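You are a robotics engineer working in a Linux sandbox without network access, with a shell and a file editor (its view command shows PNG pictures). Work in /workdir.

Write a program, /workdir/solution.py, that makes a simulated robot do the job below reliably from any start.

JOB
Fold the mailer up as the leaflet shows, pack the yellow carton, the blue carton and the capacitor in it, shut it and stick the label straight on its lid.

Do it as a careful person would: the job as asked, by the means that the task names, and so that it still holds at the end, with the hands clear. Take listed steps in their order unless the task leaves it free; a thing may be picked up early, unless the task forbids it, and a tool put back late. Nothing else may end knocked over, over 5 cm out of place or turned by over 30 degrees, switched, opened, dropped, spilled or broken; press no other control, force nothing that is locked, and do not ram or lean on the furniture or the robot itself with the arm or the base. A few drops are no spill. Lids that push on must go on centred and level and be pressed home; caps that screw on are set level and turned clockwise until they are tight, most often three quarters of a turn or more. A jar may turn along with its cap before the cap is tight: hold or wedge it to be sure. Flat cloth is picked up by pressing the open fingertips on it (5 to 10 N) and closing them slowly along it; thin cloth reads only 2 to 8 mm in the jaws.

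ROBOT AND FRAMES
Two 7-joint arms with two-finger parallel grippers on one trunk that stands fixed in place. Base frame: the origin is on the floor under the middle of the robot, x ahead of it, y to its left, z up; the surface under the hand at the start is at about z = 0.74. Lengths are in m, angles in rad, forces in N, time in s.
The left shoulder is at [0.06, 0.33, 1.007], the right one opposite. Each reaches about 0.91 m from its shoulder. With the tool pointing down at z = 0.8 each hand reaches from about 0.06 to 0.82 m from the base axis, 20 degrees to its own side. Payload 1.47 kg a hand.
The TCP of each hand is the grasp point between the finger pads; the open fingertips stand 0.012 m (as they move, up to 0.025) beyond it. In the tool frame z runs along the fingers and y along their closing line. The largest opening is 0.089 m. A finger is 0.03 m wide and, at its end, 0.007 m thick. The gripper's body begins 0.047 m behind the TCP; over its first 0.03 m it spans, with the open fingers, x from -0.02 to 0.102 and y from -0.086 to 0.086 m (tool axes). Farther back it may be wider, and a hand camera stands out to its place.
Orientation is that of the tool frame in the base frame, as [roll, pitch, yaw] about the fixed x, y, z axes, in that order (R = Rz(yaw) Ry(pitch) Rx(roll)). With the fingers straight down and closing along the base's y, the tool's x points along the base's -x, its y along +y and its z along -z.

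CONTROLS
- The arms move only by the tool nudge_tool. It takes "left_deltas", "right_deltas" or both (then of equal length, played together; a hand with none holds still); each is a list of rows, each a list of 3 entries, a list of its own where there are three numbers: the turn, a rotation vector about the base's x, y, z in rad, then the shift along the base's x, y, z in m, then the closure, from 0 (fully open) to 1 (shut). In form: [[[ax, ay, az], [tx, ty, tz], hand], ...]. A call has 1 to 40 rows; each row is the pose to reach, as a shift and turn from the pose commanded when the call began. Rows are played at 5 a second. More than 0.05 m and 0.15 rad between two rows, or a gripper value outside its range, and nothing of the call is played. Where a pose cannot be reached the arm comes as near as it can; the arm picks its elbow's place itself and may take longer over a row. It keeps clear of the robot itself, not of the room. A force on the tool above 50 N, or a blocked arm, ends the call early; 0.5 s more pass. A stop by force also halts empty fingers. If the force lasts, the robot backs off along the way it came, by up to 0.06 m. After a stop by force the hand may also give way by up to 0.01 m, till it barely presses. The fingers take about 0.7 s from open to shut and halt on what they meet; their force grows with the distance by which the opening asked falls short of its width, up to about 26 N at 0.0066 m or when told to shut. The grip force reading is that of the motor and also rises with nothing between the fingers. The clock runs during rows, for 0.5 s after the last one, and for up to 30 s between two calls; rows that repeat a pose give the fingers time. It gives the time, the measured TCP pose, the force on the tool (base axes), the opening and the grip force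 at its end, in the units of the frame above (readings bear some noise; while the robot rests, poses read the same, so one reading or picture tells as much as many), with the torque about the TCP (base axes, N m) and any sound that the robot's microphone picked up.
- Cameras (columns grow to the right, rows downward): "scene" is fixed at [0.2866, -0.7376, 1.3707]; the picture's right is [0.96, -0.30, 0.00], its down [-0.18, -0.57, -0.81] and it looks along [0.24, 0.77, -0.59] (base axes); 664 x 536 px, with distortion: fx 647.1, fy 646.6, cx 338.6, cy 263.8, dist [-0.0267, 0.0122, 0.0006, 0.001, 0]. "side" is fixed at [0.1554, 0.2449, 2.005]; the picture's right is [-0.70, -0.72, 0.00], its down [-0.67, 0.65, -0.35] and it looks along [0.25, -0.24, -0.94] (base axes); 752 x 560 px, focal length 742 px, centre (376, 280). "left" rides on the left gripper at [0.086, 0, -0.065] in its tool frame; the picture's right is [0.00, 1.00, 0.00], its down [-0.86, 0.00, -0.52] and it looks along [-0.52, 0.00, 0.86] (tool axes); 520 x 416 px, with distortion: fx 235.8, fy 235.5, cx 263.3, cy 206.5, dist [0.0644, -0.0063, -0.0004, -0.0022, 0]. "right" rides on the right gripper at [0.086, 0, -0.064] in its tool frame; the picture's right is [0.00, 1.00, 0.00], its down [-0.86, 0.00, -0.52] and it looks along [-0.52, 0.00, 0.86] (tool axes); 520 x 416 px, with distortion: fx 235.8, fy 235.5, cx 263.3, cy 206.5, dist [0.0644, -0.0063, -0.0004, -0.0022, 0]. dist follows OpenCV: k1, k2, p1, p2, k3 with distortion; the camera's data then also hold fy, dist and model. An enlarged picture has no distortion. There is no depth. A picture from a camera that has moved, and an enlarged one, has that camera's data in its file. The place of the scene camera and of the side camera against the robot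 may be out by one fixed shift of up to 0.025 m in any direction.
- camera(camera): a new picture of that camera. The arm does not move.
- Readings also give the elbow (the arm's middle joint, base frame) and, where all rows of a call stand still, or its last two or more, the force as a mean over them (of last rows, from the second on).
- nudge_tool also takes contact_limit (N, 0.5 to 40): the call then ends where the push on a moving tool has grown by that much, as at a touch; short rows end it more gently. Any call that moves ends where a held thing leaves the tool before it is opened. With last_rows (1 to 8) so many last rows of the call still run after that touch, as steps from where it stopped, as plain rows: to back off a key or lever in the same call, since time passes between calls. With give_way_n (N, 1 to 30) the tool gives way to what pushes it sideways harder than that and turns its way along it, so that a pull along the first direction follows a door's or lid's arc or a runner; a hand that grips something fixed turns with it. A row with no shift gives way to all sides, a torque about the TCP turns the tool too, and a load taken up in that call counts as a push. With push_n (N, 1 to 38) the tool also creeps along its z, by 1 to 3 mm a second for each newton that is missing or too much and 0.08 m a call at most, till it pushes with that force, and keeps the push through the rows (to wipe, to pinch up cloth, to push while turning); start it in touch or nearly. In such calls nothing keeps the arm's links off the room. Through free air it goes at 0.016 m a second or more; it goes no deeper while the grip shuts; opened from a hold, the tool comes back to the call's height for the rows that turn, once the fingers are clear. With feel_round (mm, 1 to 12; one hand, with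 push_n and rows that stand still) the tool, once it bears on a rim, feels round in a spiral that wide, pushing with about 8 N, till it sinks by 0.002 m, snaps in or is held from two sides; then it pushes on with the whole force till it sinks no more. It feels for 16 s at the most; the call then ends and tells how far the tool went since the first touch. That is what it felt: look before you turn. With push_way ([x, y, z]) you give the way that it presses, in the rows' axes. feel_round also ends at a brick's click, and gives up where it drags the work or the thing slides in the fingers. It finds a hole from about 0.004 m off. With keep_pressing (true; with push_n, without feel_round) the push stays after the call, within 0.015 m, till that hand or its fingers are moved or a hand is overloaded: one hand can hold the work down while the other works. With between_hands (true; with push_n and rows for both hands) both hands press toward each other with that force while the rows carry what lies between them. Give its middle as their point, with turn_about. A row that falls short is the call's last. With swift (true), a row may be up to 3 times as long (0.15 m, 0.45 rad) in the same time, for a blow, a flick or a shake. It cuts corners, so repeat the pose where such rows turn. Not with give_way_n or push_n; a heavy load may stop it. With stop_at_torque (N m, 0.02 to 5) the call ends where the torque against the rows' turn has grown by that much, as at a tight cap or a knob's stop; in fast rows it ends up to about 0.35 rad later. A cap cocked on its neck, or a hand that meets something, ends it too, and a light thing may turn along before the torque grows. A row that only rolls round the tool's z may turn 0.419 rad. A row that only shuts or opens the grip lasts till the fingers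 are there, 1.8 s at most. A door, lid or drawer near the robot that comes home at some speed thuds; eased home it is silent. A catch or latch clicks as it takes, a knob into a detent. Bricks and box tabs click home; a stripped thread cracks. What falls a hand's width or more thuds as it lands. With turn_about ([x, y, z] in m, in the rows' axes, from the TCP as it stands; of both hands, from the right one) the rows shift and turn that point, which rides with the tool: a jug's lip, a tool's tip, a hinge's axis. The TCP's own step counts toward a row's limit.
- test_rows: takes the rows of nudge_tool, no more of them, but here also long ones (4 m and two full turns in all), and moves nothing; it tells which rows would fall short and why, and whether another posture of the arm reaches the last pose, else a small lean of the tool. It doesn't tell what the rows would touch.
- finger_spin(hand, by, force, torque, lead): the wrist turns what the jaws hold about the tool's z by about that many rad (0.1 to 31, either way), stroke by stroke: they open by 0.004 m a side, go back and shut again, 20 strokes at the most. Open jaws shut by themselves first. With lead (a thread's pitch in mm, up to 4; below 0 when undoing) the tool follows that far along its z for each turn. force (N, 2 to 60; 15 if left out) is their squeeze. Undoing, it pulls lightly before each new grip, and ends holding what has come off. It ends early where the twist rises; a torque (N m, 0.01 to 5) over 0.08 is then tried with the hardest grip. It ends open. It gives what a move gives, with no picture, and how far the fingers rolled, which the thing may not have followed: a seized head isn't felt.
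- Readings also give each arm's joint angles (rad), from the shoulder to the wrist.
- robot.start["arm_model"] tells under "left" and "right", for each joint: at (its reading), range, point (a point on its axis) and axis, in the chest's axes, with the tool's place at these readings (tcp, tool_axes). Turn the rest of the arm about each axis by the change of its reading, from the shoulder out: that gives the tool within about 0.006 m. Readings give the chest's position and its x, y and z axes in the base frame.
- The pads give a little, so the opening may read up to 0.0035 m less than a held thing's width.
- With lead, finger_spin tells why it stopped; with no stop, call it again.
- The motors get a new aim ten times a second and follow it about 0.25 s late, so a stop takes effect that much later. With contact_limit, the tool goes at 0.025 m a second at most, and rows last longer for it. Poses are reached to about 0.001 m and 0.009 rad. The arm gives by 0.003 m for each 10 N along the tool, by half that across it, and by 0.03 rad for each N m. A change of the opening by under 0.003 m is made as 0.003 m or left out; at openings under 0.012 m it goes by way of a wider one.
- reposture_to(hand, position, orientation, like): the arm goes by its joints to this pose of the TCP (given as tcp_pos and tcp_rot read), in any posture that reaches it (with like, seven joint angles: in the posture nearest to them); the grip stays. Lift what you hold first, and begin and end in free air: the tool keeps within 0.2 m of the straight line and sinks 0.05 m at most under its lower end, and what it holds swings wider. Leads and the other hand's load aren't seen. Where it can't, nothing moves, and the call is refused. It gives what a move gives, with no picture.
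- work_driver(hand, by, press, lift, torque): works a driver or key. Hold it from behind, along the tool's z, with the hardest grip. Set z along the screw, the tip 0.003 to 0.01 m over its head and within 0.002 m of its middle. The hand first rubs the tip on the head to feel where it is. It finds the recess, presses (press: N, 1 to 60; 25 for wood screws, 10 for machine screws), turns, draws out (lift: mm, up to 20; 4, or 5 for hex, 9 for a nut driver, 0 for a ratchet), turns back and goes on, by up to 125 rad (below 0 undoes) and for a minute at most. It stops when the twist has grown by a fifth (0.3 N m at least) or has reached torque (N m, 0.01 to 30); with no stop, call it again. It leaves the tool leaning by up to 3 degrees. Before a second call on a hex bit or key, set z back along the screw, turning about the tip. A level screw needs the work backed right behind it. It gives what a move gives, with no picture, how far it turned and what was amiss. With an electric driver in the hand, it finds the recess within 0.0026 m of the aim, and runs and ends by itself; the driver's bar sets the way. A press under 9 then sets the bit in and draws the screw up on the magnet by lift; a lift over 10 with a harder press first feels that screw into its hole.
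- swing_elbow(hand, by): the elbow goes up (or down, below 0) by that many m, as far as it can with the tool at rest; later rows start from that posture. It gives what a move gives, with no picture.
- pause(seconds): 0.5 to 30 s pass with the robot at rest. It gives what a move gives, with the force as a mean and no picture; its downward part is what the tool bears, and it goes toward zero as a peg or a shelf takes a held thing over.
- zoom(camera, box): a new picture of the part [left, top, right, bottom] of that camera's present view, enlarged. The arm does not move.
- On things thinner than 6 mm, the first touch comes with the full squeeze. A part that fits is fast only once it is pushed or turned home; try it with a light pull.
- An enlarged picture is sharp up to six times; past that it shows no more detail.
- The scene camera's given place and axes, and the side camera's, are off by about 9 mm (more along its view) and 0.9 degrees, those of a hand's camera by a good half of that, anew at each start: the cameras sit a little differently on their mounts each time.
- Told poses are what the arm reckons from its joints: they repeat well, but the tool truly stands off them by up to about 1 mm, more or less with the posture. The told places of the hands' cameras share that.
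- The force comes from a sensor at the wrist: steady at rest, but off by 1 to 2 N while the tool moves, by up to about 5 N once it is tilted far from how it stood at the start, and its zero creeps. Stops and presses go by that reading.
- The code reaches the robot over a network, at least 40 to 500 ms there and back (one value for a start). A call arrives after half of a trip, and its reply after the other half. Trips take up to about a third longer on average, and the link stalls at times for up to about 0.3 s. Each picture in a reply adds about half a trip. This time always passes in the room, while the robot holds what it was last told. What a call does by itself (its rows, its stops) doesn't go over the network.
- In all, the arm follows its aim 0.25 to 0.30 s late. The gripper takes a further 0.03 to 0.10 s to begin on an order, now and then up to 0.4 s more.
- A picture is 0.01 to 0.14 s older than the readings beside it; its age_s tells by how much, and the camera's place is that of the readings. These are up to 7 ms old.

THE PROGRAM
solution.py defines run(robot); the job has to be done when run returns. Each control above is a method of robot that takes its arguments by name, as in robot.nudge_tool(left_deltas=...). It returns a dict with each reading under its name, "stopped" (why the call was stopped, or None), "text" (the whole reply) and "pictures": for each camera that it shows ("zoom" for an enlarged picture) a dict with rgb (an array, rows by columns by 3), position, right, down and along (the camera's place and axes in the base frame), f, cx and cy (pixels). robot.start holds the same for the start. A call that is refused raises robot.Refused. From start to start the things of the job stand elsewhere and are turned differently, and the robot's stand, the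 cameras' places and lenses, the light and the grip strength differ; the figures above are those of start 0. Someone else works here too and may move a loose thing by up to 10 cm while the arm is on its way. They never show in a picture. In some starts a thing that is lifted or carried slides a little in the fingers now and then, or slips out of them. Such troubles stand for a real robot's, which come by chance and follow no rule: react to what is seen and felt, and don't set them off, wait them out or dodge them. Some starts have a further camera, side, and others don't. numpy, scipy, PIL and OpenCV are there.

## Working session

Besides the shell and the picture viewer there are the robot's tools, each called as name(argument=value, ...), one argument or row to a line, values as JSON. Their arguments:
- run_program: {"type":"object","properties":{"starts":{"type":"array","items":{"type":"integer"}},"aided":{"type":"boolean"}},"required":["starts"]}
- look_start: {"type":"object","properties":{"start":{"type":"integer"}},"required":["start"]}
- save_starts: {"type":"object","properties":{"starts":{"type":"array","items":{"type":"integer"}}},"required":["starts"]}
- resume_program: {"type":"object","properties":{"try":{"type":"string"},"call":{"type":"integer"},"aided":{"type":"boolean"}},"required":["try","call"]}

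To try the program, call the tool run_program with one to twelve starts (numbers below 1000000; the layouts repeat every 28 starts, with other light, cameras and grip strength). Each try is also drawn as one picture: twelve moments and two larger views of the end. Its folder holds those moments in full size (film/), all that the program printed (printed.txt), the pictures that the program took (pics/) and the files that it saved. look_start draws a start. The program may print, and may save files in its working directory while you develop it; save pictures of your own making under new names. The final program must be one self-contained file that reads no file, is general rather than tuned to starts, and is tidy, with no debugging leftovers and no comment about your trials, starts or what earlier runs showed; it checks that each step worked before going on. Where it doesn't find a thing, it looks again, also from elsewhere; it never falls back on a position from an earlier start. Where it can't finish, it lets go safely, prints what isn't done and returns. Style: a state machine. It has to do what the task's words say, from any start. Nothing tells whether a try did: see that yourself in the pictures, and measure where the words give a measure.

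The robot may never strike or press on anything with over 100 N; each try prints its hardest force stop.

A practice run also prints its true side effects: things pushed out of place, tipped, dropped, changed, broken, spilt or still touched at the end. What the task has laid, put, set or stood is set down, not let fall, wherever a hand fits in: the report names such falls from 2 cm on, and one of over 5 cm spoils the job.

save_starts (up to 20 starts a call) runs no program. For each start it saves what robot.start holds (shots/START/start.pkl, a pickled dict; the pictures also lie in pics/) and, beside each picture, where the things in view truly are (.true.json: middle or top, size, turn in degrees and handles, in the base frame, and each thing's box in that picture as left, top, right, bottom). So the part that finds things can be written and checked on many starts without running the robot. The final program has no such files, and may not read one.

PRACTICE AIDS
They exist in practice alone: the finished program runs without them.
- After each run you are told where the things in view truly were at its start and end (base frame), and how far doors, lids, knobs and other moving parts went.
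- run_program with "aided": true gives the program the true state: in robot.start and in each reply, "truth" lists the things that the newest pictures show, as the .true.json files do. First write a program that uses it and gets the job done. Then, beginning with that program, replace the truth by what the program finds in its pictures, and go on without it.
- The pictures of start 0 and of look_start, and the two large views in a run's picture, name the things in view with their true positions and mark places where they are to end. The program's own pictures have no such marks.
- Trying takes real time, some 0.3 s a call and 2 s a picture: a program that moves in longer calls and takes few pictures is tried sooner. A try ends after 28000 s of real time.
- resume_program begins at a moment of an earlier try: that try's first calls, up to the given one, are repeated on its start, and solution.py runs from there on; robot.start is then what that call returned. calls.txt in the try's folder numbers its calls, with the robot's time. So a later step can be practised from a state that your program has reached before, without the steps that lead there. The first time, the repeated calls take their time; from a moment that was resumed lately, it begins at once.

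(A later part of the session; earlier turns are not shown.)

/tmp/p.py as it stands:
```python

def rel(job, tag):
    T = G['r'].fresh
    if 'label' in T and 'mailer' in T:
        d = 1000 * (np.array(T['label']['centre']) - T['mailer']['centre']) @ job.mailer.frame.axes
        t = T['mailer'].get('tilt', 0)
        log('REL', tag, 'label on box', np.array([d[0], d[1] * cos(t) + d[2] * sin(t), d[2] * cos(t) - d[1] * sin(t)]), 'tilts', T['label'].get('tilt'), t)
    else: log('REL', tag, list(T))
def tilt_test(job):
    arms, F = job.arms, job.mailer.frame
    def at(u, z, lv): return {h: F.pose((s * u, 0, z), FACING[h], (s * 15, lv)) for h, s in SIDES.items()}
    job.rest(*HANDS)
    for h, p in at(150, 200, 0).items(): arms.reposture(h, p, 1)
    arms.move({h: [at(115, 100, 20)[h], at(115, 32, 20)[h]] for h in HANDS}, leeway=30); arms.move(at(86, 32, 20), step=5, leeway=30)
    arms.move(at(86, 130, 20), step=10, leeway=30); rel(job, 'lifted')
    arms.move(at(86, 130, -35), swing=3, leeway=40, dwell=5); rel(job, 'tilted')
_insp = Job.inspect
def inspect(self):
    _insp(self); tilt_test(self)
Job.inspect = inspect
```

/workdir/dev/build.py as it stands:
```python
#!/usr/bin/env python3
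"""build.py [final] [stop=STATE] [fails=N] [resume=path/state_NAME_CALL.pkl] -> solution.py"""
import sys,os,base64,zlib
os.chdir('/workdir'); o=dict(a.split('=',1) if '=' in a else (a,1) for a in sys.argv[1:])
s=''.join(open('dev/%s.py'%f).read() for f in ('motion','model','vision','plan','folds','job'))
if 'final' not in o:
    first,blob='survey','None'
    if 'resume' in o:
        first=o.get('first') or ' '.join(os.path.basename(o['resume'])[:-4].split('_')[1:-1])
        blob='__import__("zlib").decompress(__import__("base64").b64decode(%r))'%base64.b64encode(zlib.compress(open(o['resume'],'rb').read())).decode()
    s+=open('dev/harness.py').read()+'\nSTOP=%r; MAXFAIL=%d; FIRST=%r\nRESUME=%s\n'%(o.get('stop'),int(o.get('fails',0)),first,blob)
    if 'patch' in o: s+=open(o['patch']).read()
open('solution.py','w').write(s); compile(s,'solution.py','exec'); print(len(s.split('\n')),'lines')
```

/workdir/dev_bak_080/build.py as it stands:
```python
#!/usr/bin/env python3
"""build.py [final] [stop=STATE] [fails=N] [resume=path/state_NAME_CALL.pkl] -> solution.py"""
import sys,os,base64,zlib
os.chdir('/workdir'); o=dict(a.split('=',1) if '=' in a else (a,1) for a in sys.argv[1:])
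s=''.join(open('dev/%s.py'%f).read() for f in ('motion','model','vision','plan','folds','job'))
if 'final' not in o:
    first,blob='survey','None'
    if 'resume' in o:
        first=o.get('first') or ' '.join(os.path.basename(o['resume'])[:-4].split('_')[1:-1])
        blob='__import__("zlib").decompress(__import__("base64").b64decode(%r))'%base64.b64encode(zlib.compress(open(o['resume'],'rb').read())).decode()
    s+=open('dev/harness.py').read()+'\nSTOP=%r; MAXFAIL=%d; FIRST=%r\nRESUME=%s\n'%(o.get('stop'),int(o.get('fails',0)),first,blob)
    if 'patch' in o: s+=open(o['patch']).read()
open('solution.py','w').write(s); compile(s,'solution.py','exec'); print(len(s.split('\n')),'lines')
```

```bash
cd /workdir && wc -l dev/*.py && cat dev/job.py
```

```text
    13 dev/build.py
    20 dev/clear.py
    89 dev/dbg.py
   474 dev/exp_back.py
   422 dev/exp_ears.py
   556 dev/exp_label.py
   558 dev/exp_lid.py
    41 dev/exp_tail.py
   418 dev/exp_walls.py
   170 dev/folds.py
   147 dev/harness.py
   883 dev/job.py
    17 dev/joints.py
    37 dev/kin.py
    33 dev/lib0.py
   108 dev/lib1.py
    20 dev/lint.py
    32 dev/margins.py
   111 dev/model.py
    14 dev/mont.py
   309 dev/motion.py
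    22 dev/offline.py
    26 dev/ops.py
    16 dev/patch_tilt.py
     7 dev/pics.py
     6 dev/places.py
   223 dev/plan.py
    25 dev/regress.py
    31 dev/show.py
   187 dev/steps.py
    18 dev/vis.py
   391 dev/vision.py
  5424 total


# ---------------------------------------------------------------- the job
FLOOR = Frame(0, 0, 0)
# Each state: what it achieves, the method that does it, and that method's arguments.
STATES = {
    'survey': ('find the things on the table', 'survey'),
    'align': ('lay the blank out in front of the robot', 'align'),
    'crease': ('raise the front and the back wall off the table', 'start_creases'),
    'lid': ('raise the lid off the table', 'raise_lid'),
    'back': ('fold the back wall up', 'fold_back'),
    'front': ('fold the front wall up', 'fold_front'),
    'right ears': ('fold the right ears in', 'fold_ears', 'right'),
    'left ears': ('fold the left ears in', 'fold_ears', 'left'),
    'left side': ('raise the left side', 'raise_side', 'left'),
    'left lock': ('roll the left side wall in', 'roll_side', 'left'),
    'right side': ('raise the right side', 'raise_side', 'right'),
    'right lock': ('roll the right side wall in', 'roll_side', 'right'),
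    'yellow': ('pack the yellow carton', 'pack', 'yellow carton', -47.5),
    'blue': ('pack the blue carton', 'pack', 'blue carton', 45.0),
    'capacitor': ('pack the capacitor', 'pack', 'capacitor', -2.0),
    'contents': ('see that all three things lie in the mailer', 'check_contents'),
    'right wing': ('fold the right wing in', 'fold_wing', 'right'),
    'left wing': ('fold the left wing in', 'fold_wing', 'left'),
    'tuck': ('fold the tuck flap in', 'fold_tuck'),
    'shut': ('shut the lid', 'shut_lid'),
    'peel': ('take the label off its feeder', 'peel_label'),
    'stick': ('stick the label straight on the lid', 'stick_label'),
    'smooth': ('press the label down', 'smooth_label'),
    'inspect': ('see the lid shut and the label straight on it', 'inspect')}
TRIES = 6
# Where the hands' cameras overlook the table from: x, y (to either side), height and lean, in two rounds.
STATIONS = ((340, 200, 350, 6), (560, 200, 330, -10)), ((420, 330, 380, 0), (520, 110, 380, -8))
# How far from the mailer's middle the items may reach without meeting a wing or the tuck flap.
ROOM_INSIDE = 71.0, 46.0


class Job:
    def __init__(self, robot):
        self.robot = robot
        self.arms = Arms(robot)
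        self.eyes = Eyes(robot, self.arms)
        self.place = Frame(470, 0, -90)
        self.mailer = self.table = self.label = self.hold = None
        self.items, self.working, self.unsure, self.aside = {}, (), False, {}

    def run(self, state='survey'):
        order, failures = list(STATES), dict.fromkeys(STATES, 0)
        while state:
            try:
                self.enter(state)
                state = dict(zip(order, order[1:])).get(state)
            except (Setback, self.robot.Refused, ValueError, cv2.error) as trouble:
                print(f'{state}: {trouble}')
                failures[state] += 1
                self.withdraw()
                if failures[state] >= TRIES:
                    print('Not done:', '; '.join(STATES[name][0] for name in order[order.index(state):]))
                    return
                state = getattr(trouble, 'redo', None) or state
        print('The mailer is folded, packed, shut and labelled.')

    def enter(self, state):
        _, method, *arguments = STATES[state]
        if self.unsure and state != 'survey':
            self.look({name: self.mailer.angles[name] for name in self.working})
        self.working, self.unsure, self.aside = (), False, {}
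        getattr(self, method)(*arguments)

    # ------------------------------------------------------------ getting about
    def resting(self, hand, spin, gap=0.0):
        at = self.place.world((SIDES[hand] * (230 + self.aside.get(hand, 0)), -80, 260))
        return Pose(at, easy_spin(hand, spin, at), gap=gap)

    def waiting(self, hand):
        """Where a hand goes when it has nothing to do. With the label in it, it stays turned as it is."""
        now = self.arms.aim[hand]
        if self.hold == (hand, 'label'):
            return now.but(at=self.place.world((200, 40, 240)))
        return self.resting(hand, now.spin)

    def way_to(self, hand, path):
        """A path, reached by way of the hand's resting place, where the wrist rolls."""
        return [self.resting(hand, pose.spin, path[0].gap) for pose in (self.arms.aim[hand], path[0])] + path

    def loitering(self, busy):
        """Paths that take the other hands, if they are in free air, to their resting places."""
        return {hand: [self.waiting(hand)] for hand, now in self.arms.aim.items() if hand not in busy
                and now.at[2] > TABLE_Z + 200 and np.linalg.norm(now.at - self.waiting(hand).at) > 40}

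    def set_elbow(self, hand, spin, elbow):
        self.rest(hand, *self.loitering([hand]))
        self.arms.reposture(hand, self.resting(hand, spin), elbow)

    def travel(self, paths, **options):
        """From free air along the given paths."""
        for hand, path in paths.items():
            if self.arms.awkward(hand, 0):
                self.set_elbow(hand, path[0].spin, 0)
        ways = {hand: self.way_to(hand, path) for hand, path in paths.items()}
        self.arms.move({**self.loitering(paths), **ways}, **options)

    def approach(self, hand, path, work=(), elbow=0, **options):
        """From free air along a path, with the elbow placed so that the arm also gets through the poses of its work."""
        arms, misses = self.arms, {}
        if SIDES[hand] * (path[-1].spin - heading(hand, path[-1].at)) > 122:
            elbow = 1
        arms.move(self.loitering([hand]))
        for side in dict.fromkeys((elbow, 0, 1, -1)):
            if misses or arms.awkward(hand, side):
                self.set_elbow(hand, path[0].spin, side)
            misses[side] = arms.misses(hand, self.way_to(hand, [*path, *work]))
            if not misses[side]:
                break
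        if min(misses, key=misses.get) != side:
            self.set_elbow(hand, path[0].spin, min(misses, key=misses.get))
        arms.move({hand: self.way_to(hand, path)}, **options)

    def view_from(self, poses):
        self.travel({hand: [within_reach(hand, pose)] for hand, pose in poses.items()}, leeway=60)

    def rest(self, *hands):
        poses = {hand: self.waiting(hand) for hand in hands}
        try:
            self.arms.move(poses)
        except OutOfReach:
            for hand, pose in poses.items():
                self.arms.reposture(hand, pose)

    def rise(self, hand):
        pose = self.arms.aim[hand]
        self.arms.move({hand: within_reach(hand, pose.moved(UP * max(TABLE_Z + 240 - pose.at[2], 0)))}, leeway=40)

    def along(self, u, v, z):
        return self.mailer.frame.axes @ (u, v, z)

    def back_out(self, hand):
        """Let go of whatever is between the fingers, draw them out lengthwise and go up."""
        arms = self.arms
        arms.ease(hand)
        pose = arms.aim[hand]
        if arms.gap(hand) > pose.gap + 1.2:
            pose = pose.but(gap=min(arms.gap(hand) + (10 if arms.gap(hand) > 20 else 30), FULL_GAP))
            arms.move({hand: pose})
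        if pose.at[2] < TABLE_Z + 230:
            try:
                arms.move({hand: pose.moved(-45 * pose.axes[:, 2])}, leeway=20)
            except OutOfReach:
                arms.move({hand: arms.aim[hand].moved(UP * 45).but(lean=(0, 0))}, leeway=20)
            self.rise(hand)
        self.rest(hand)

    def withdraw(self):
        """Take both hands away from the work after a setback, the holding one last. Only the label is not let go."""
        for hand in sorted(HANDS, key=lambda h: bool(self.hold) and h == self.hold[0]):
            for _ in range(3):
                try:
                    self.back_out(hand)
                    break
                except (Setback, self.robot.Refused):
                    self.arms.resync(hand)
        self.unsure = True
        if self.hold != ('right', 'label') or not self.holds_label():
            self.hold = None

    # ------------------------------------------------------------ holding the mailer
    def release(self):
        if self.hold:
            self.back_out(self.hold[0])
            self.hold = None

    def pin(self, hand, pose, force):
        self.approach(hand, [pose.moved(UP * z) for z in (110, 30, 14, 8, 4, 1.5)])
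        self.arms.bear(hand, force)

    def hold_side_panel(self):
        if self.hold != ('right', 'panel'):
            self.release()
            self.hold = 'right', 'panel'
            self.pin('right', pin_pose(self.mailer, 165, 0, AWAY, (15, 0)), 26)

    def hold_rim(self):
        if self.hold == ('right', 'rim') and self.on_rim():
            return
        if self.astray():
            self.hold_wall('right', 'side')
        self.release()
        self.hold = 'right', 'rim'
        self.pin('right', rim_pose(self.mailer), 11)
        self.look()
        check(self.on_rim(), 'the fingers have missed the front wall\'s edge')

    def on_rim(self):
        return self.arms.measured('right').at[2] > TABLE_Z + WALL - 12

    def astray(self):
        frame = self.mailer.frame
        return np.linalg.norm(frame.origin - self.place.origin) > 35 or abs(wrap(frame.yaw - self.place.yaw)) > 10

    def hold_wall(self, hand, wall):
        """Grip the front or a side wall, draw the mailer back to its place if it has strayed, and press it down."""
        if self.hold == (hand, wall):
            return
        self.release()
        arms, self.hold = self.arms, (hand, wall)
        pose = wall_pose(self.mailer, hand, wall)
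        above = pose.moved(-40 * pose.axes[:, 2])
        self.approach(hand, [within_reach(hand, above.moved(UP * 90)), above, pose])
        arms.move({hand: pose.but(gap=0)})
        check(abs(arms.gap(hand) - (10.5 if wall == 'side' else 3.5)) < 2.5, f'the fingers are not on the {wall} wall')
        if self.astray():
            self.mailer = Mailer(self.place, self.mailer.angles)
            arms.move({hand: wall_pose(self.mailer, hand, wall).but(gap=0)}, step=8, swing=3)
        arms.bear(hand, 12)
        self.assume({'front': 88})
        self.look(facing=wall == 'front')

    # ------------------------------------------------------------ looking
    def station(self, hand, target, distance, facing):
        s = SIDES[hand]
        tilt, spin = ((s * 8, -20), FACING[hand] - s * 28) if facing else ((s * 38, -12), OUTWARD[hand])
        return self.eyes.aimed(hand, target, self.place.axes[:2, :2] @ tilt, distance, spin + self.place.yaw)

    def look(self, expected=(), slack=4.0, facing=False):
        """Measure the mailer with the free hands' cameras. `expected` guesses at folds that have changed."""
        expected = dict(expected)
        guess = self.mailer.folded(expected)
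        hands = [hand for hand in HANDS if not self.hold or hand != self.hold[0]]
        for slack, give in ((slack, 3.0), (30.0, 15.0), (6.0, 8.0), (30.0, 15.0), (6.0, 8.0)):
            flat = guess.angles['back'] < 60
            target = guess.frame.world(MIDDLE if flat else (0, 15, 50))
            self.view_from({hand: self.station(hand, target, 400 if flat else 345, facing) for hand in hands})
            views = [self.eyes.shoot(hand, guess.solids(), 15 + 5 * slack) for hand in hands]
            creases = {**dict.fromkeys(guess.springy(), give), **dict.fromkeys(expected, 30.0)}
            seen, fit = fit_mailer(views, guess, slack, creases)
            if slack > 20:
                guess = Mailer(seen.frame, guess.angles)
            elif fit.support > 0.5:
                self.mailer = seen
                return seen.angles
        raise Setback('the mailer does not look as it should')

    def assume(self, angles):
        self.mailer = self.mailer.folded(angles)

    def overview(self, stations):
        views = []
        for x, y, z, lean in stations:
            self.view_from({hand: FLOOR.pose((x, -s * y, z), s * 180, (lean, 0)) for hand, s in SIDES.items()})
            views += [self.eyes.shoot(hand) for hand in HANDS]
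        return views

    def look_at_label(self):
        for distance in (210, 340, 210):
            at = self.label.frame.origin
            spin = heading('right', at) - 60
            self.view_from({'right': self.eyes.aimed('right', at, (-8, -8), distance, spin, FULL_GAP)})
            views = [self.eyes.shoot('right', self.label.solids(), 0.45 * distance)]
            label, fit = fit_item(views, 'label', find_label(views)[1], 8)
            if fit.support > 0.6:
                moved, self.label = np.linalg.norm(label.frame.origin - at), label
                if distance == 210 and moved < 45:
                    return
        raise Setback('the label is not to be seen on its feeder')

    def survey(self):
        for hand, s in SIDES.items():
            self.arms.reposture(hand, FLOOR.pose((380, -s * 200, 350), s * 180, gap=FULL_GAP))
        views, cartons = [], [name for name in ITEMS if 'carton' in name]
        for stations in STATIONS:
            views += self.overview(stations)
            found = [find_blank(views), find_label(views)] + [find_item(views, name, IN_REACH) for name in cartons]
            if min(score for score, _ in found) > 0.35:
                break
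        else:
            raise Setback('not all the things of the job are to be seen')
        self.mailer, self.label, *items = (thing for _, thing in found)
        self.view_from({hand: self.eyes.aimed(hand, self.mailer.frame.world(MIDDLE), (-12, -36 * s), 440, -90 * s)
                        for hand, s in SIDES.items()})
        aslant = [self.eyes.shoot(hand, self.mailer.solids(), 50) for hand in HANDS]
        self.mailer, self.eyes.errors, fit = calibrate(views + aslant, self.mailer)
        check(fit.support > 0.75, 'the pictures of the blank disagree')
        for view in views:
            view.correct(self.eyes.errors[view.hand])
        self.items = {name: fit_item(views, name, item, 8)[0] for name, item in zip(cartons, items)}
        self.look_at_label()
        nearest = min(self.mailer.frame.world(MIDDLE)[0], *(thing.frame.origin[0] for thing in (self.label, *items)))
        self.table = Table(find_table_edge(views, nearest - 15), False, self.label)
        if not self.identify('capacitor', views, self.table.free):
            self.search_table('capacitor')
        solids = [solid for thing in (self.mailer, *self.items.values()) for solid in thing.solids()]
< truncated lines 325-644 >
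...""
        entry, over = pose_at(start - 27), [pose_at(a) for a in np.linspace(start, top, 11)]
        self.approach(hand, [entry.moved(self.along(*shift)) for shift in way_in] + [entry], over)
        self.arms.move({hand: over})
        self.arms.wait(5)
        away = [pose_at(60).moved(self.along(SIDES[hand] * u, v, z)) for u, v, z in ((40, 0, 15), (60, -25, 100))]
        self.arms.move({hand: [pose_at(a) for a in np.linspace(top - 15, 60, 6)] + away})

    def fold_ears(self, side):
        s = SIDES[side]
        self.hold_wall(OTHER[side], 'front')
        folded = {f'{side} {end} ear': 85 for end in ('back', 'front')}
        self.working, way_in = list(folded), ((s * 35, 0, 110), (s * 35, 0, 30))
        for end, top in (('back', 155), ('front', 148)):
            self.swing_flap(side, lambda a: ear_pose(self.mailer, side, end, a), 0, top, way_in)
        angles = self.look(folded)
        check(min(angles[name] for name in folded) > 42, 'an ear has not stayed in')
        self.assume(folded)

    def raise_side(self, side):
        """Tip the mailer to get a finger under the flat side, and bend that up until it stays off the table."""
        arms, s, other, outer = self.arms, SIDES[side], OTHER[side], side + ' outer'
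        self.hold_wall(other, 'front')
        box, self.working = self.mailer, [outer]
        if box.angles[outer] > 20:
            return
        beside = box.frame.pose((s * 245, 0, 11), INWARD[side], (s * 30, -6))
        path = [side_pose(box, side, a, 10) for a in (13, 25, 37, 49, 61, 73, 61, 49, 37, 25)]
        self.approach(side, [beside.moved(UP * 130), beside.moved(UP * 60)], [beside, *path])
        arms.ease(other)
        standing = arms.aim[other]
        tipped = standing.turned(self.along(0, -s * 8, 0), box.frame.world((-s * HALF_U, 0, 0)))
        arms.move({other: tipped, side: beside}, step=15)
        arms.move({side: beside.moved(self.along(-s * 35, 0, 0))})
        arms.move({other: standing}, step=5)
        arms.bear(other, 12)
        arms.move({side: path + [path[-1].moved(self.along(s * 45, 0, z)) for z in (0, 110)]})
        check(self.look({outer: 35}, slack=7, facing=True)[outer] > 20, 'the side has not stayed up')
        if np.linalg.norm(self.mailer.frame.origin - box.frame.origin) > 4:
            self.release()

    def roll_side(self, side):
        """Fold the side up and over the ears, and press its tab into the slot."""
        arms, s = self.arms, SIDES[side]
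        locked = {f'{side} outer': 90, f'{side} top': 92, f'{side} inner': 88}
        self.hold_wall(OTHER[side], 'front')
        box, self.working, clicks = self.mailer, list(locked), arms.clicks
        outer, curl = box.angles[side + ' outer'], box.angles[side + ' top'] + box.angles[side + ' inner']
        check(outer > 45 or curl < 90, 'the side has folded back on itself')
        check(outer > 20, 'the side lies too low to get under', redo=side + ' side')
        rise = [side_pose(box, side, a, 10) for a in np.linspace(max(outer - 24, 9), 85, 7)]
        rise += [side_pose(box, side, 90, curl) for curl in (20, 35, 50, 65, 75)]
        way_in = [rise[0].moved(self.along(s * 45, 0, z)) for z in (110, 0)]
        if box.angles[OTHER[side] + ' outer'] < 80:
            behind = way_behind_lid(box, side, 68)
            way_in = behind + [lid_pose(box, side, a) for a in (80, 90, 99, 90, 75)] + behind[:0:-1] + way_in
        self.approach(side, way_in, rise + [roll_pose(box, side, -15, 102), straddle_pose(box, side, 60, 89, 11)])
        arms.move({side: rise})
        arms.move({side: roll_pose(box, side, -15, 102)}, dwell=2)
        roll = [roll_pose(box, side, *step) for step in ((0, 102), (12, 100), (22, 92), (35, 89), (50, 88.5))]
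        arms.move({side: roll}, step=10)
        arms.move({side: [straddle_pose(box, side, 58, 89, 22), straddle_pose(box, side, 60, 89, 11)]}, step=5)
        arms.move({side: [straddle_pose(box, side, 82.6, 82.6, z) for z in (11, 11, 11, 11, 8)]}, step=3, dwell=2)
        arms.move({side: straddle_pose(box, side, 70, 95, 9)}, dwell=2)
        arms.move({side: straddle_pose(box, side, 70, 95, 76)})
        for force in (14, 26):
            arms.move({side: [straddle_pose(box, side, 81, 81, z) for z in (76, 76, 76, 67)]})
            arms.bear(side, force)
            arms.ease(side)
            if arms.clicks > clicks:
                break
        away = straddle_pose(box, side, 120, 120, 160).moved(self.along(0, -30, 0))
        arms.move({side: [straddle_pose(box, side, 81, 81, 95), away]})
        self.rest(side)
        self.release()
        self.assume({'front': 89, 'back': 89, f'{side} front ear': 90, f'{side} back ear': 90})
        angles = self.look(locked)
        check(arms.clicks > clicks and angles[f'{side} outer'] > 80, 'the side wall has not locked')
        self.assume(locked)

    def fold_wing(self, side):
        s, wing = SIDES[side], side + ' wing'
        self.place = self.table.farther_out(self.place)
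        self.hold_wall(OTHER[side], 'side')
        self.working, before = [wing], self.mailer.frame
        self.swing_flap(side, lambda a: wing_pose(self.mailer, side, a), 0, 163, ((s * 50, 0, 70), (s * 50, 0, 0)))
        angle = self.look({wing: 92})[wing]
        check(angle > 65 and abs(wrap(self.mailer.frame.yaw - before.yaw)) < 6, 'the wing has not stayed in')
        self.assume({wing: 92})

    def fold_tuck(self):
        arms = self.arms
        if self.mailer.angles['tuck'] > 35:
            return
        self.hold_rim()
        box, self.working = self.mailer, ['tuck']
        lid, tuck = box.angles['lid'], box.angles['tuck']
        pose = tuck_pose(box, lid, tuck, 50)
        bend = [tuck_pose(box, -a / 9, a, 0) for a in np.linspace(tuck + 10, 90, 9)]
        way_in = [pose.moved(self.along(-140, 0, 75)), pose.moved(-60 * pose.axes[:, 2]), pose]
        self.approach('left', way_in, bend, elbow=-1)
        arms.move({'left': pose.but(gap=0)})
        check(1.2 < arms.gap('left') < 6, 'the fingers are not on the tuck flap')
        arms.move({'left': bend})
        arms.wait(4)
        arms.move({'left': [tuck_pose(box, 0, a, 0) for a in (75, 62, 50)]})
        pose = tuck_pose(box, 0, 50, 40)
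        arms.move({'left': pose})
        arms.move({'left': [pose.moved(-50 * pose.axes[:, 2]), pose.moved(-50 * pose.axes[:, 2] + UP * 30)]})
        check(self.look({'tuck': 46})['tuck'] > 28, 'the tuck flap has not stayed bent')

    def reopen(self, way_down):
        """Take the pinched lid back up the way it came, and on until it will stay upright."""
        arms = self.arms
        passed = np.argmin([np.linalg.norm(pose.at - arms.aim['left'].at) for pose in way_down])
        arms.move({'left': way_down[passed::-1] + [vee_pose(self.mailer, lid, 128, 36) for lid in (0, -10, -10, -10)]})
        arms.move({'left': vee_pose(self.mailer, 5, 80, 40, FULL_GAP)})
        self.assume({'lid': 5, 'tuck': 70})

    def lower_lid(self):
        """Pinch the tuck flap toward the lid, so that it passes inside the front wall as the lid comes down."""
        arms = self.arms
        self.hold_rim()
        box = self.mailer
        lid, tuck = np.clip(box.angles['lid'], 0, 55), box.angles['tuck']
        entry = vee_pose(box, lid, tuck - 14, 40, FULL_GAP)
        bend = [vee_pose(box, lid + 6 * k ** 0.5, tuck + (110 - tuck) * k, 40, FULL_GAP)
                for k in np.linspace(0.1, 1, 6)]
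        down = [vee_pose(box, a, np.interp(a, [20, 50, 70], [128, 124, 112]), np.interp(a, [10, 30, 70], [36, 31, 25]))
                for a in np.linspace(lid + 15, 70, 8)]
        way_in = [entry.moved(self.along(-140, 0, 55)), entry.moved(UP * 55), entry]
        self.approach('left', way_in, bend + down, elbow=-1)
        arms.move({'left': bend})
        arms.move({'left': [vee_pose(box, lid + 8, 120, 38, 70), vee_pose(box, lid + 10, 128, 36)]}, dwell=2)
        self.assume({'lid': 20, 'tuck': 70})
        if arms.move({'left': down}, contact_limit=16):
            self.reopen(down)
            raise Setback('the lid has jammed', redo='right wing')
        arms.move({'left': [shutting_pose(box, 72, 72, 45), shutting_pose(box, 74, 74)]}, step=12, dwell=2)
        arms.ease('right')
        arms.move({'right': arms.aim['right'].moved(self.along(20, -30, 20))})
        self.release()

    def shut_lid(self):
        arms, lid, self.working = self.arms, self.mailer.angles['lid'], ['lid', 'tuck']
        if lid < 66:
            self.lower_lid()
        else:
            above = shutting_pose(self.mailer, lid - 10, 80)
            self.approach('left', [above.moved(UP * 100), above])
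        press = [shutting_pose(self.mailer, a, 80) for a in (80, 86, 93, 98)]
        for limit in (20, 26, 32):
            arms.move({'left': press}, step=12, dwell=4, contact_limit=limit)
            down = arms.measured('left').at[2] < TABLE_Z + WALL + 2
            if down:
                break
        arms.move({'left': arms.aim['left'].moved(UP * 120)})
        self.assume({'lid': 88 if down else 78, 'tuck': 88})
        check(down and self.look({'lid': 90})['lid'] > 85, 'the lid does not stay shut')

    # ------------------------------------------------------------ the label
    def peeling(self, pitch):
        """The way in to the label, the pose under it, the pinch and the way up, with the fingers at this pitch."""
        feeder, depth = self.label.frame, max(11.5 * sin(pitch) / cos(pitch), 10)
        gap = max((depth + 9) / cos(pitch), 30)
        under = label_pose(feeder, pitch, -30, -depth, gap)
        return ([label_pose(feeder, 70, -70, 120, gap), under.moved(-55 * under.axes[:, 2])], [under],
                [label_pose(feeder, pitch, PINCH, 2, g) for g in (gap, 12, 0)],
                [label_pose(feeder, pitch, PINCH + v, z, 0) for v, z in ((1, 10), (3, 25), (0, 60), (0, 110))])

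    def laying(self):
        """The way down to the lid with the label, and away from it."""
        return [label_pose(self.label_place(), LABEL_PITCH, PINCH + v, z, 0)
                for v, z in ((0, 85), (0, 5), (-55, 20), (-100, 150))]

    def find_posture(self, spin, ways):
        """Try the right arm's postures in turn. Gives the number of the first of these ways that one of them allows."""
        for elbow in (0, 1, -1):
            self.arms.reposture('right', self.resting('right', spin), elbow)
            for k, way in enumerate(ways):
                if not self.arms.misses('right', way):
                    return k
        raise OutOfReach('no posture of the arm reaches the label\'s places')

    def holds_label(self):
        return 0.15 < self.arms.gap('right') < 3.5

    def peel_label(self):
        """Raise the end that overhangs the feeder with the lower finger, pinch it and lift the label off."""
        arms = self.arms
        if self.hold:
            return
        self.look_at_label()
        self.rest('right')
        self.set_elbow('left', self.place.yaw + OUTWARD['left'], 1)
        spin, choices = self.label.frame.yaw + 180, [self.peeling(pitch) for pitch in (LABEL_PITCH, 33, 45, 53, 60)]
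        try:
            choice = self.find_posture(spin, [sum(parts, []) + self.laying() for parts in choices])
        except OutOfReach:
            choice = self.find_posture(spin, [sum(parts, []) for parts in choices])
        way_in, under, pinch, way_up = choices[choice]
        arms.move({'right': way_in})
        arms.move({'right': under}, step=15)
        arms.move({'right': pinch}, step=3, dwell=3)
        check(self.holds_label(), 'the label is not between the fingers')
        self.hold = 'right', 'label'
        arms.move({'right': way_up[:-1]}, carrying=True, step=4)
        arms.move({'right': way_up[-1]}, carrying=True, step=20)

    def label_place(self):
        return Frame(*self.mailer.frame.world((LABEL_U, 0, 0))[:2], self.mailer.frame.yaw, TABLE_Z + WALL + CARD)

    def look_at_lid(self, raised):
        """How far the label lies off its place on the lid: across, along and in its turn."""
        place = self.label_place()
        self.view_from({'left': self.eyes.aimed('left', place.origin, (0, 0), 250, OUTWARD['left'] + place.yaw)})
        fit = fit_laid_label(self.eyes.shoot('left', Item(place, self.label.size).solids(), 70), place, raised)
        check(fit.support > 0.5, 'the label is not to be seen on the lid', redo='peel')
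        return fit.values[:3]

    def stick_label(self):
        """Lay the label straight on the lid. It clings to fingers, so each hand holds it down as the other leaves."""
        arms, aim = self.arms, self.label_place()

        def lay(v, z, gap=0):
            return label_pose(aim, LABEL_PITCH, PINCH + v, z, gap)

        if not self.hold:
            return
        if arms.misses('right', self.laying()):
            self.find_posture(aim.yaw + 180, [self.laying(), self.laying()[:-1]])
        for last in (False, False, True):
            arms.move({'right': lay(0, 85)}, carrying=True, step=24)
            arms.move({'right': [lay(0, 60), lay(0, 9)]}, carrying=True, step=6)
            u, v, askew = self.look_at_lid(raised=10)
            if last or np.hypot(u, v) < 3.5 and abs(askew) < 2.5:
                break
            arms.move({'right': lay(0, 60)}, carrying=True, step=6)
            aim = Frame(*aim.world((-u, -v, 0))[:2], aim.yaw - askew, aim.origin[2])
        self.pin('left', self.label_place().pose((0, 20, 1), OUTWARD['left']), 7)
        arms.move({'right': lay(-2, 8.5, 10)}, dwell=3)
        arms.move({'right': lay(-30, 9.5, 10)}, step=3)
        arms.move({'right': [lay(-34, 24, 10), lay(-34, 24)]}, step=12, dwell=3)
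        check(not self.holds_label(), 'the label has stayed between the fingers')
        self.hold = None
        arms.move({'right': [lay(0, 24), lay(0, 12), lay(0, 7)]}, step=12)
        arms.bear('right', 6)
        self.back_out('left')
        arms.ease('right')
        arms.move({'right': [lay(0, 24), lay(-100, 150)]}, step=20, leeway=40)
        arms.reposture('right', self.resting('right', aim.yaw + OUTWARD['right']))

    def smooth_label(self):
        """Dab the label down from end to end."""
        u, v, askew = self.look_at_lid(raised=0)
        place = self.label_place()
        label = Frame(*place.world((u, v, 0))[:2], place.yaw + askew, place.origin[2])
        dabs = [label.pose((a, b, z), OUTWARD['left'])
                for b in (27, 13, 0, -13, -27) for a in (-10, 10) for z in (7, 0, -6, -6, -6, 7)]
        self.approach('left', [dabs[0].moved(UP * 100)], dabs[:1])
        self.arms.move({'left': dabs})
        self.back_out('left')

    def inspect(self):
        check(self.look({'lid': 90})['lid'] > 80, 'the lid has come open')
        u, v, askew = self.look_at_lid(raised=0)
        self.rest(*HANDS)
        off = np.hypot(u, v)
        check(off < 12 and abs(askew) < 6, f'the label sticks {off:.0f} mm and {abs(askew):.0f} degrees off its place')


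def run(robot):
    Job(robot).run()
```

```bash
cd /workdir && python3 dev/build.py fails=2 resume=runs/086_start137/state_peel_387.pkl patch=/tmp/p.py && tail -5 solution.py && cat dev/exp_tail.py
```

```text
2258 lines
    arms.move(at(86, 130, -35), swing=3, leeway=40, dwell=5); rel(job, 'tilted')
_insp = Job.inspect
def inspect(self):
    _insp(self); tilt_test(self)
Job.inspect = inspect

def lab(job, tag):
    T = job.arms.reply.get('truth', []); t = [x for x in T if x['name'] == 'label']
    F = job.mailer.frame
    s = ''
    if t: t = t[0]; s = 'LAB %s yaw%.0f tilt %s' % (np.round(F.local(1000 * np.array(t['centre'])), 1), wrap(t['yaw'] - F.yaw), t.get('tilt'))
    print(tag, *[h[0] + str(np.round(F.local(job.arms.measured(h).at), 1)) + str(np.round(job.arms.force(h), 1)) for h in HANDS if job.arms.measured(h).at[2] < 950], s, job.arms.reply['stopped'] or '', file=OUT, flush=True)
OUT = open('log.txt', 'w')
def setup(robot):
    job = Job(robot)
    job.arms.wait(0.5)
    z = robot.camera(camera='scene')
    T = {t['name']: t for t in robot.start['truth'] + z['truth']}
    m = T['mailer']; job.place = Frame(1000 * m['centre'][0], 1000 * m['centre'][1], m['yaw'])
    job.mailer = Mailer(job.place, {n: 90 for n in PANELS if n != 'base'})
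    job.label = Item(Frame(500, -200, 0), (50.0, 68.0, 0.0))
    for h in HANDS: job.arms.aim[h] = job.arms.aim[h].but(gap=0)
    return job, T
def rel(job, tag):
    T = {t['name']: t for t in job.arms.reply.get('truth', [])}
    if 'label' in T and 'mailer' in T:
        d = 1000 * (np.array(T['label']['centre']) - T['mailer']['centre'])
        print(tag, 'label-mailer', np.round(d @ job.mailer.frame.axes), 'dist %.1f' % np.linalg.norm(d), 'tilts', T['label'].get('tilt'), T['mailer'].get('tilt'), 'z', T['mailer']['centre'][2], file=OUT, flush=True)
    else: print(tag, list(T), file=OUT, flush=True)
def tilt_test(job):
    arms, F = job.arms, job.mailer.frame
    def at(u, z, lv): return {h: F.pose((s * u, 0, z), FACING[h], (s * 15, lv)) for h, s in SIDES.items()}
    arms.move({h: p.moved(UP * 60) for h, p in arms.aim.items()}, leeway=50)
    for h, p in at(150, 200, 0).items(): arms.reposture(h, p, 1)
    arms.move(at(115, 100, 20), leeway=30); arms.move(at(115, 32, 20), leeway=30); arms.move(at(86, 32, 20), step=5, leeway=30); lab(job, 'squeeze')
    arms.move(at(86, 130, 20), step=10, leeway=30); rel(job, 'lifted')
    for lv in (0, -20, -40, -60):
        arms.move(at(86, 130, lv), swing=3, leeway=40); arms.wait(1); arms.move(at(86, 130, lv), leeway=40); rel(job, 'lean %d' % lv)
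    arms.move({h: [p.moved(UP * z) for z in (15, -15, 15, -15, 15, -15, 0)] for h, p in arms.aim.items()}, leeway=40); rel(job, 'shaken')
    job.robot.camera(camera='scene')
def label_frame(job):
    arms = job.arms; a = arms.aim['left']; f = Frame(0, 0, a.spin - 180); o = a.at - f.axes @ (-10, 27, 107)
    return Frame(o[0], o[1], a.spin - 180, TABLE_Z + WALL + CARD)
def near_spin(job, poses, hand='left'):
    s = job.arms.aim[hand].spin
    return [p.but(spin=s + wrap(p.spin - s)) for p in poses]
```

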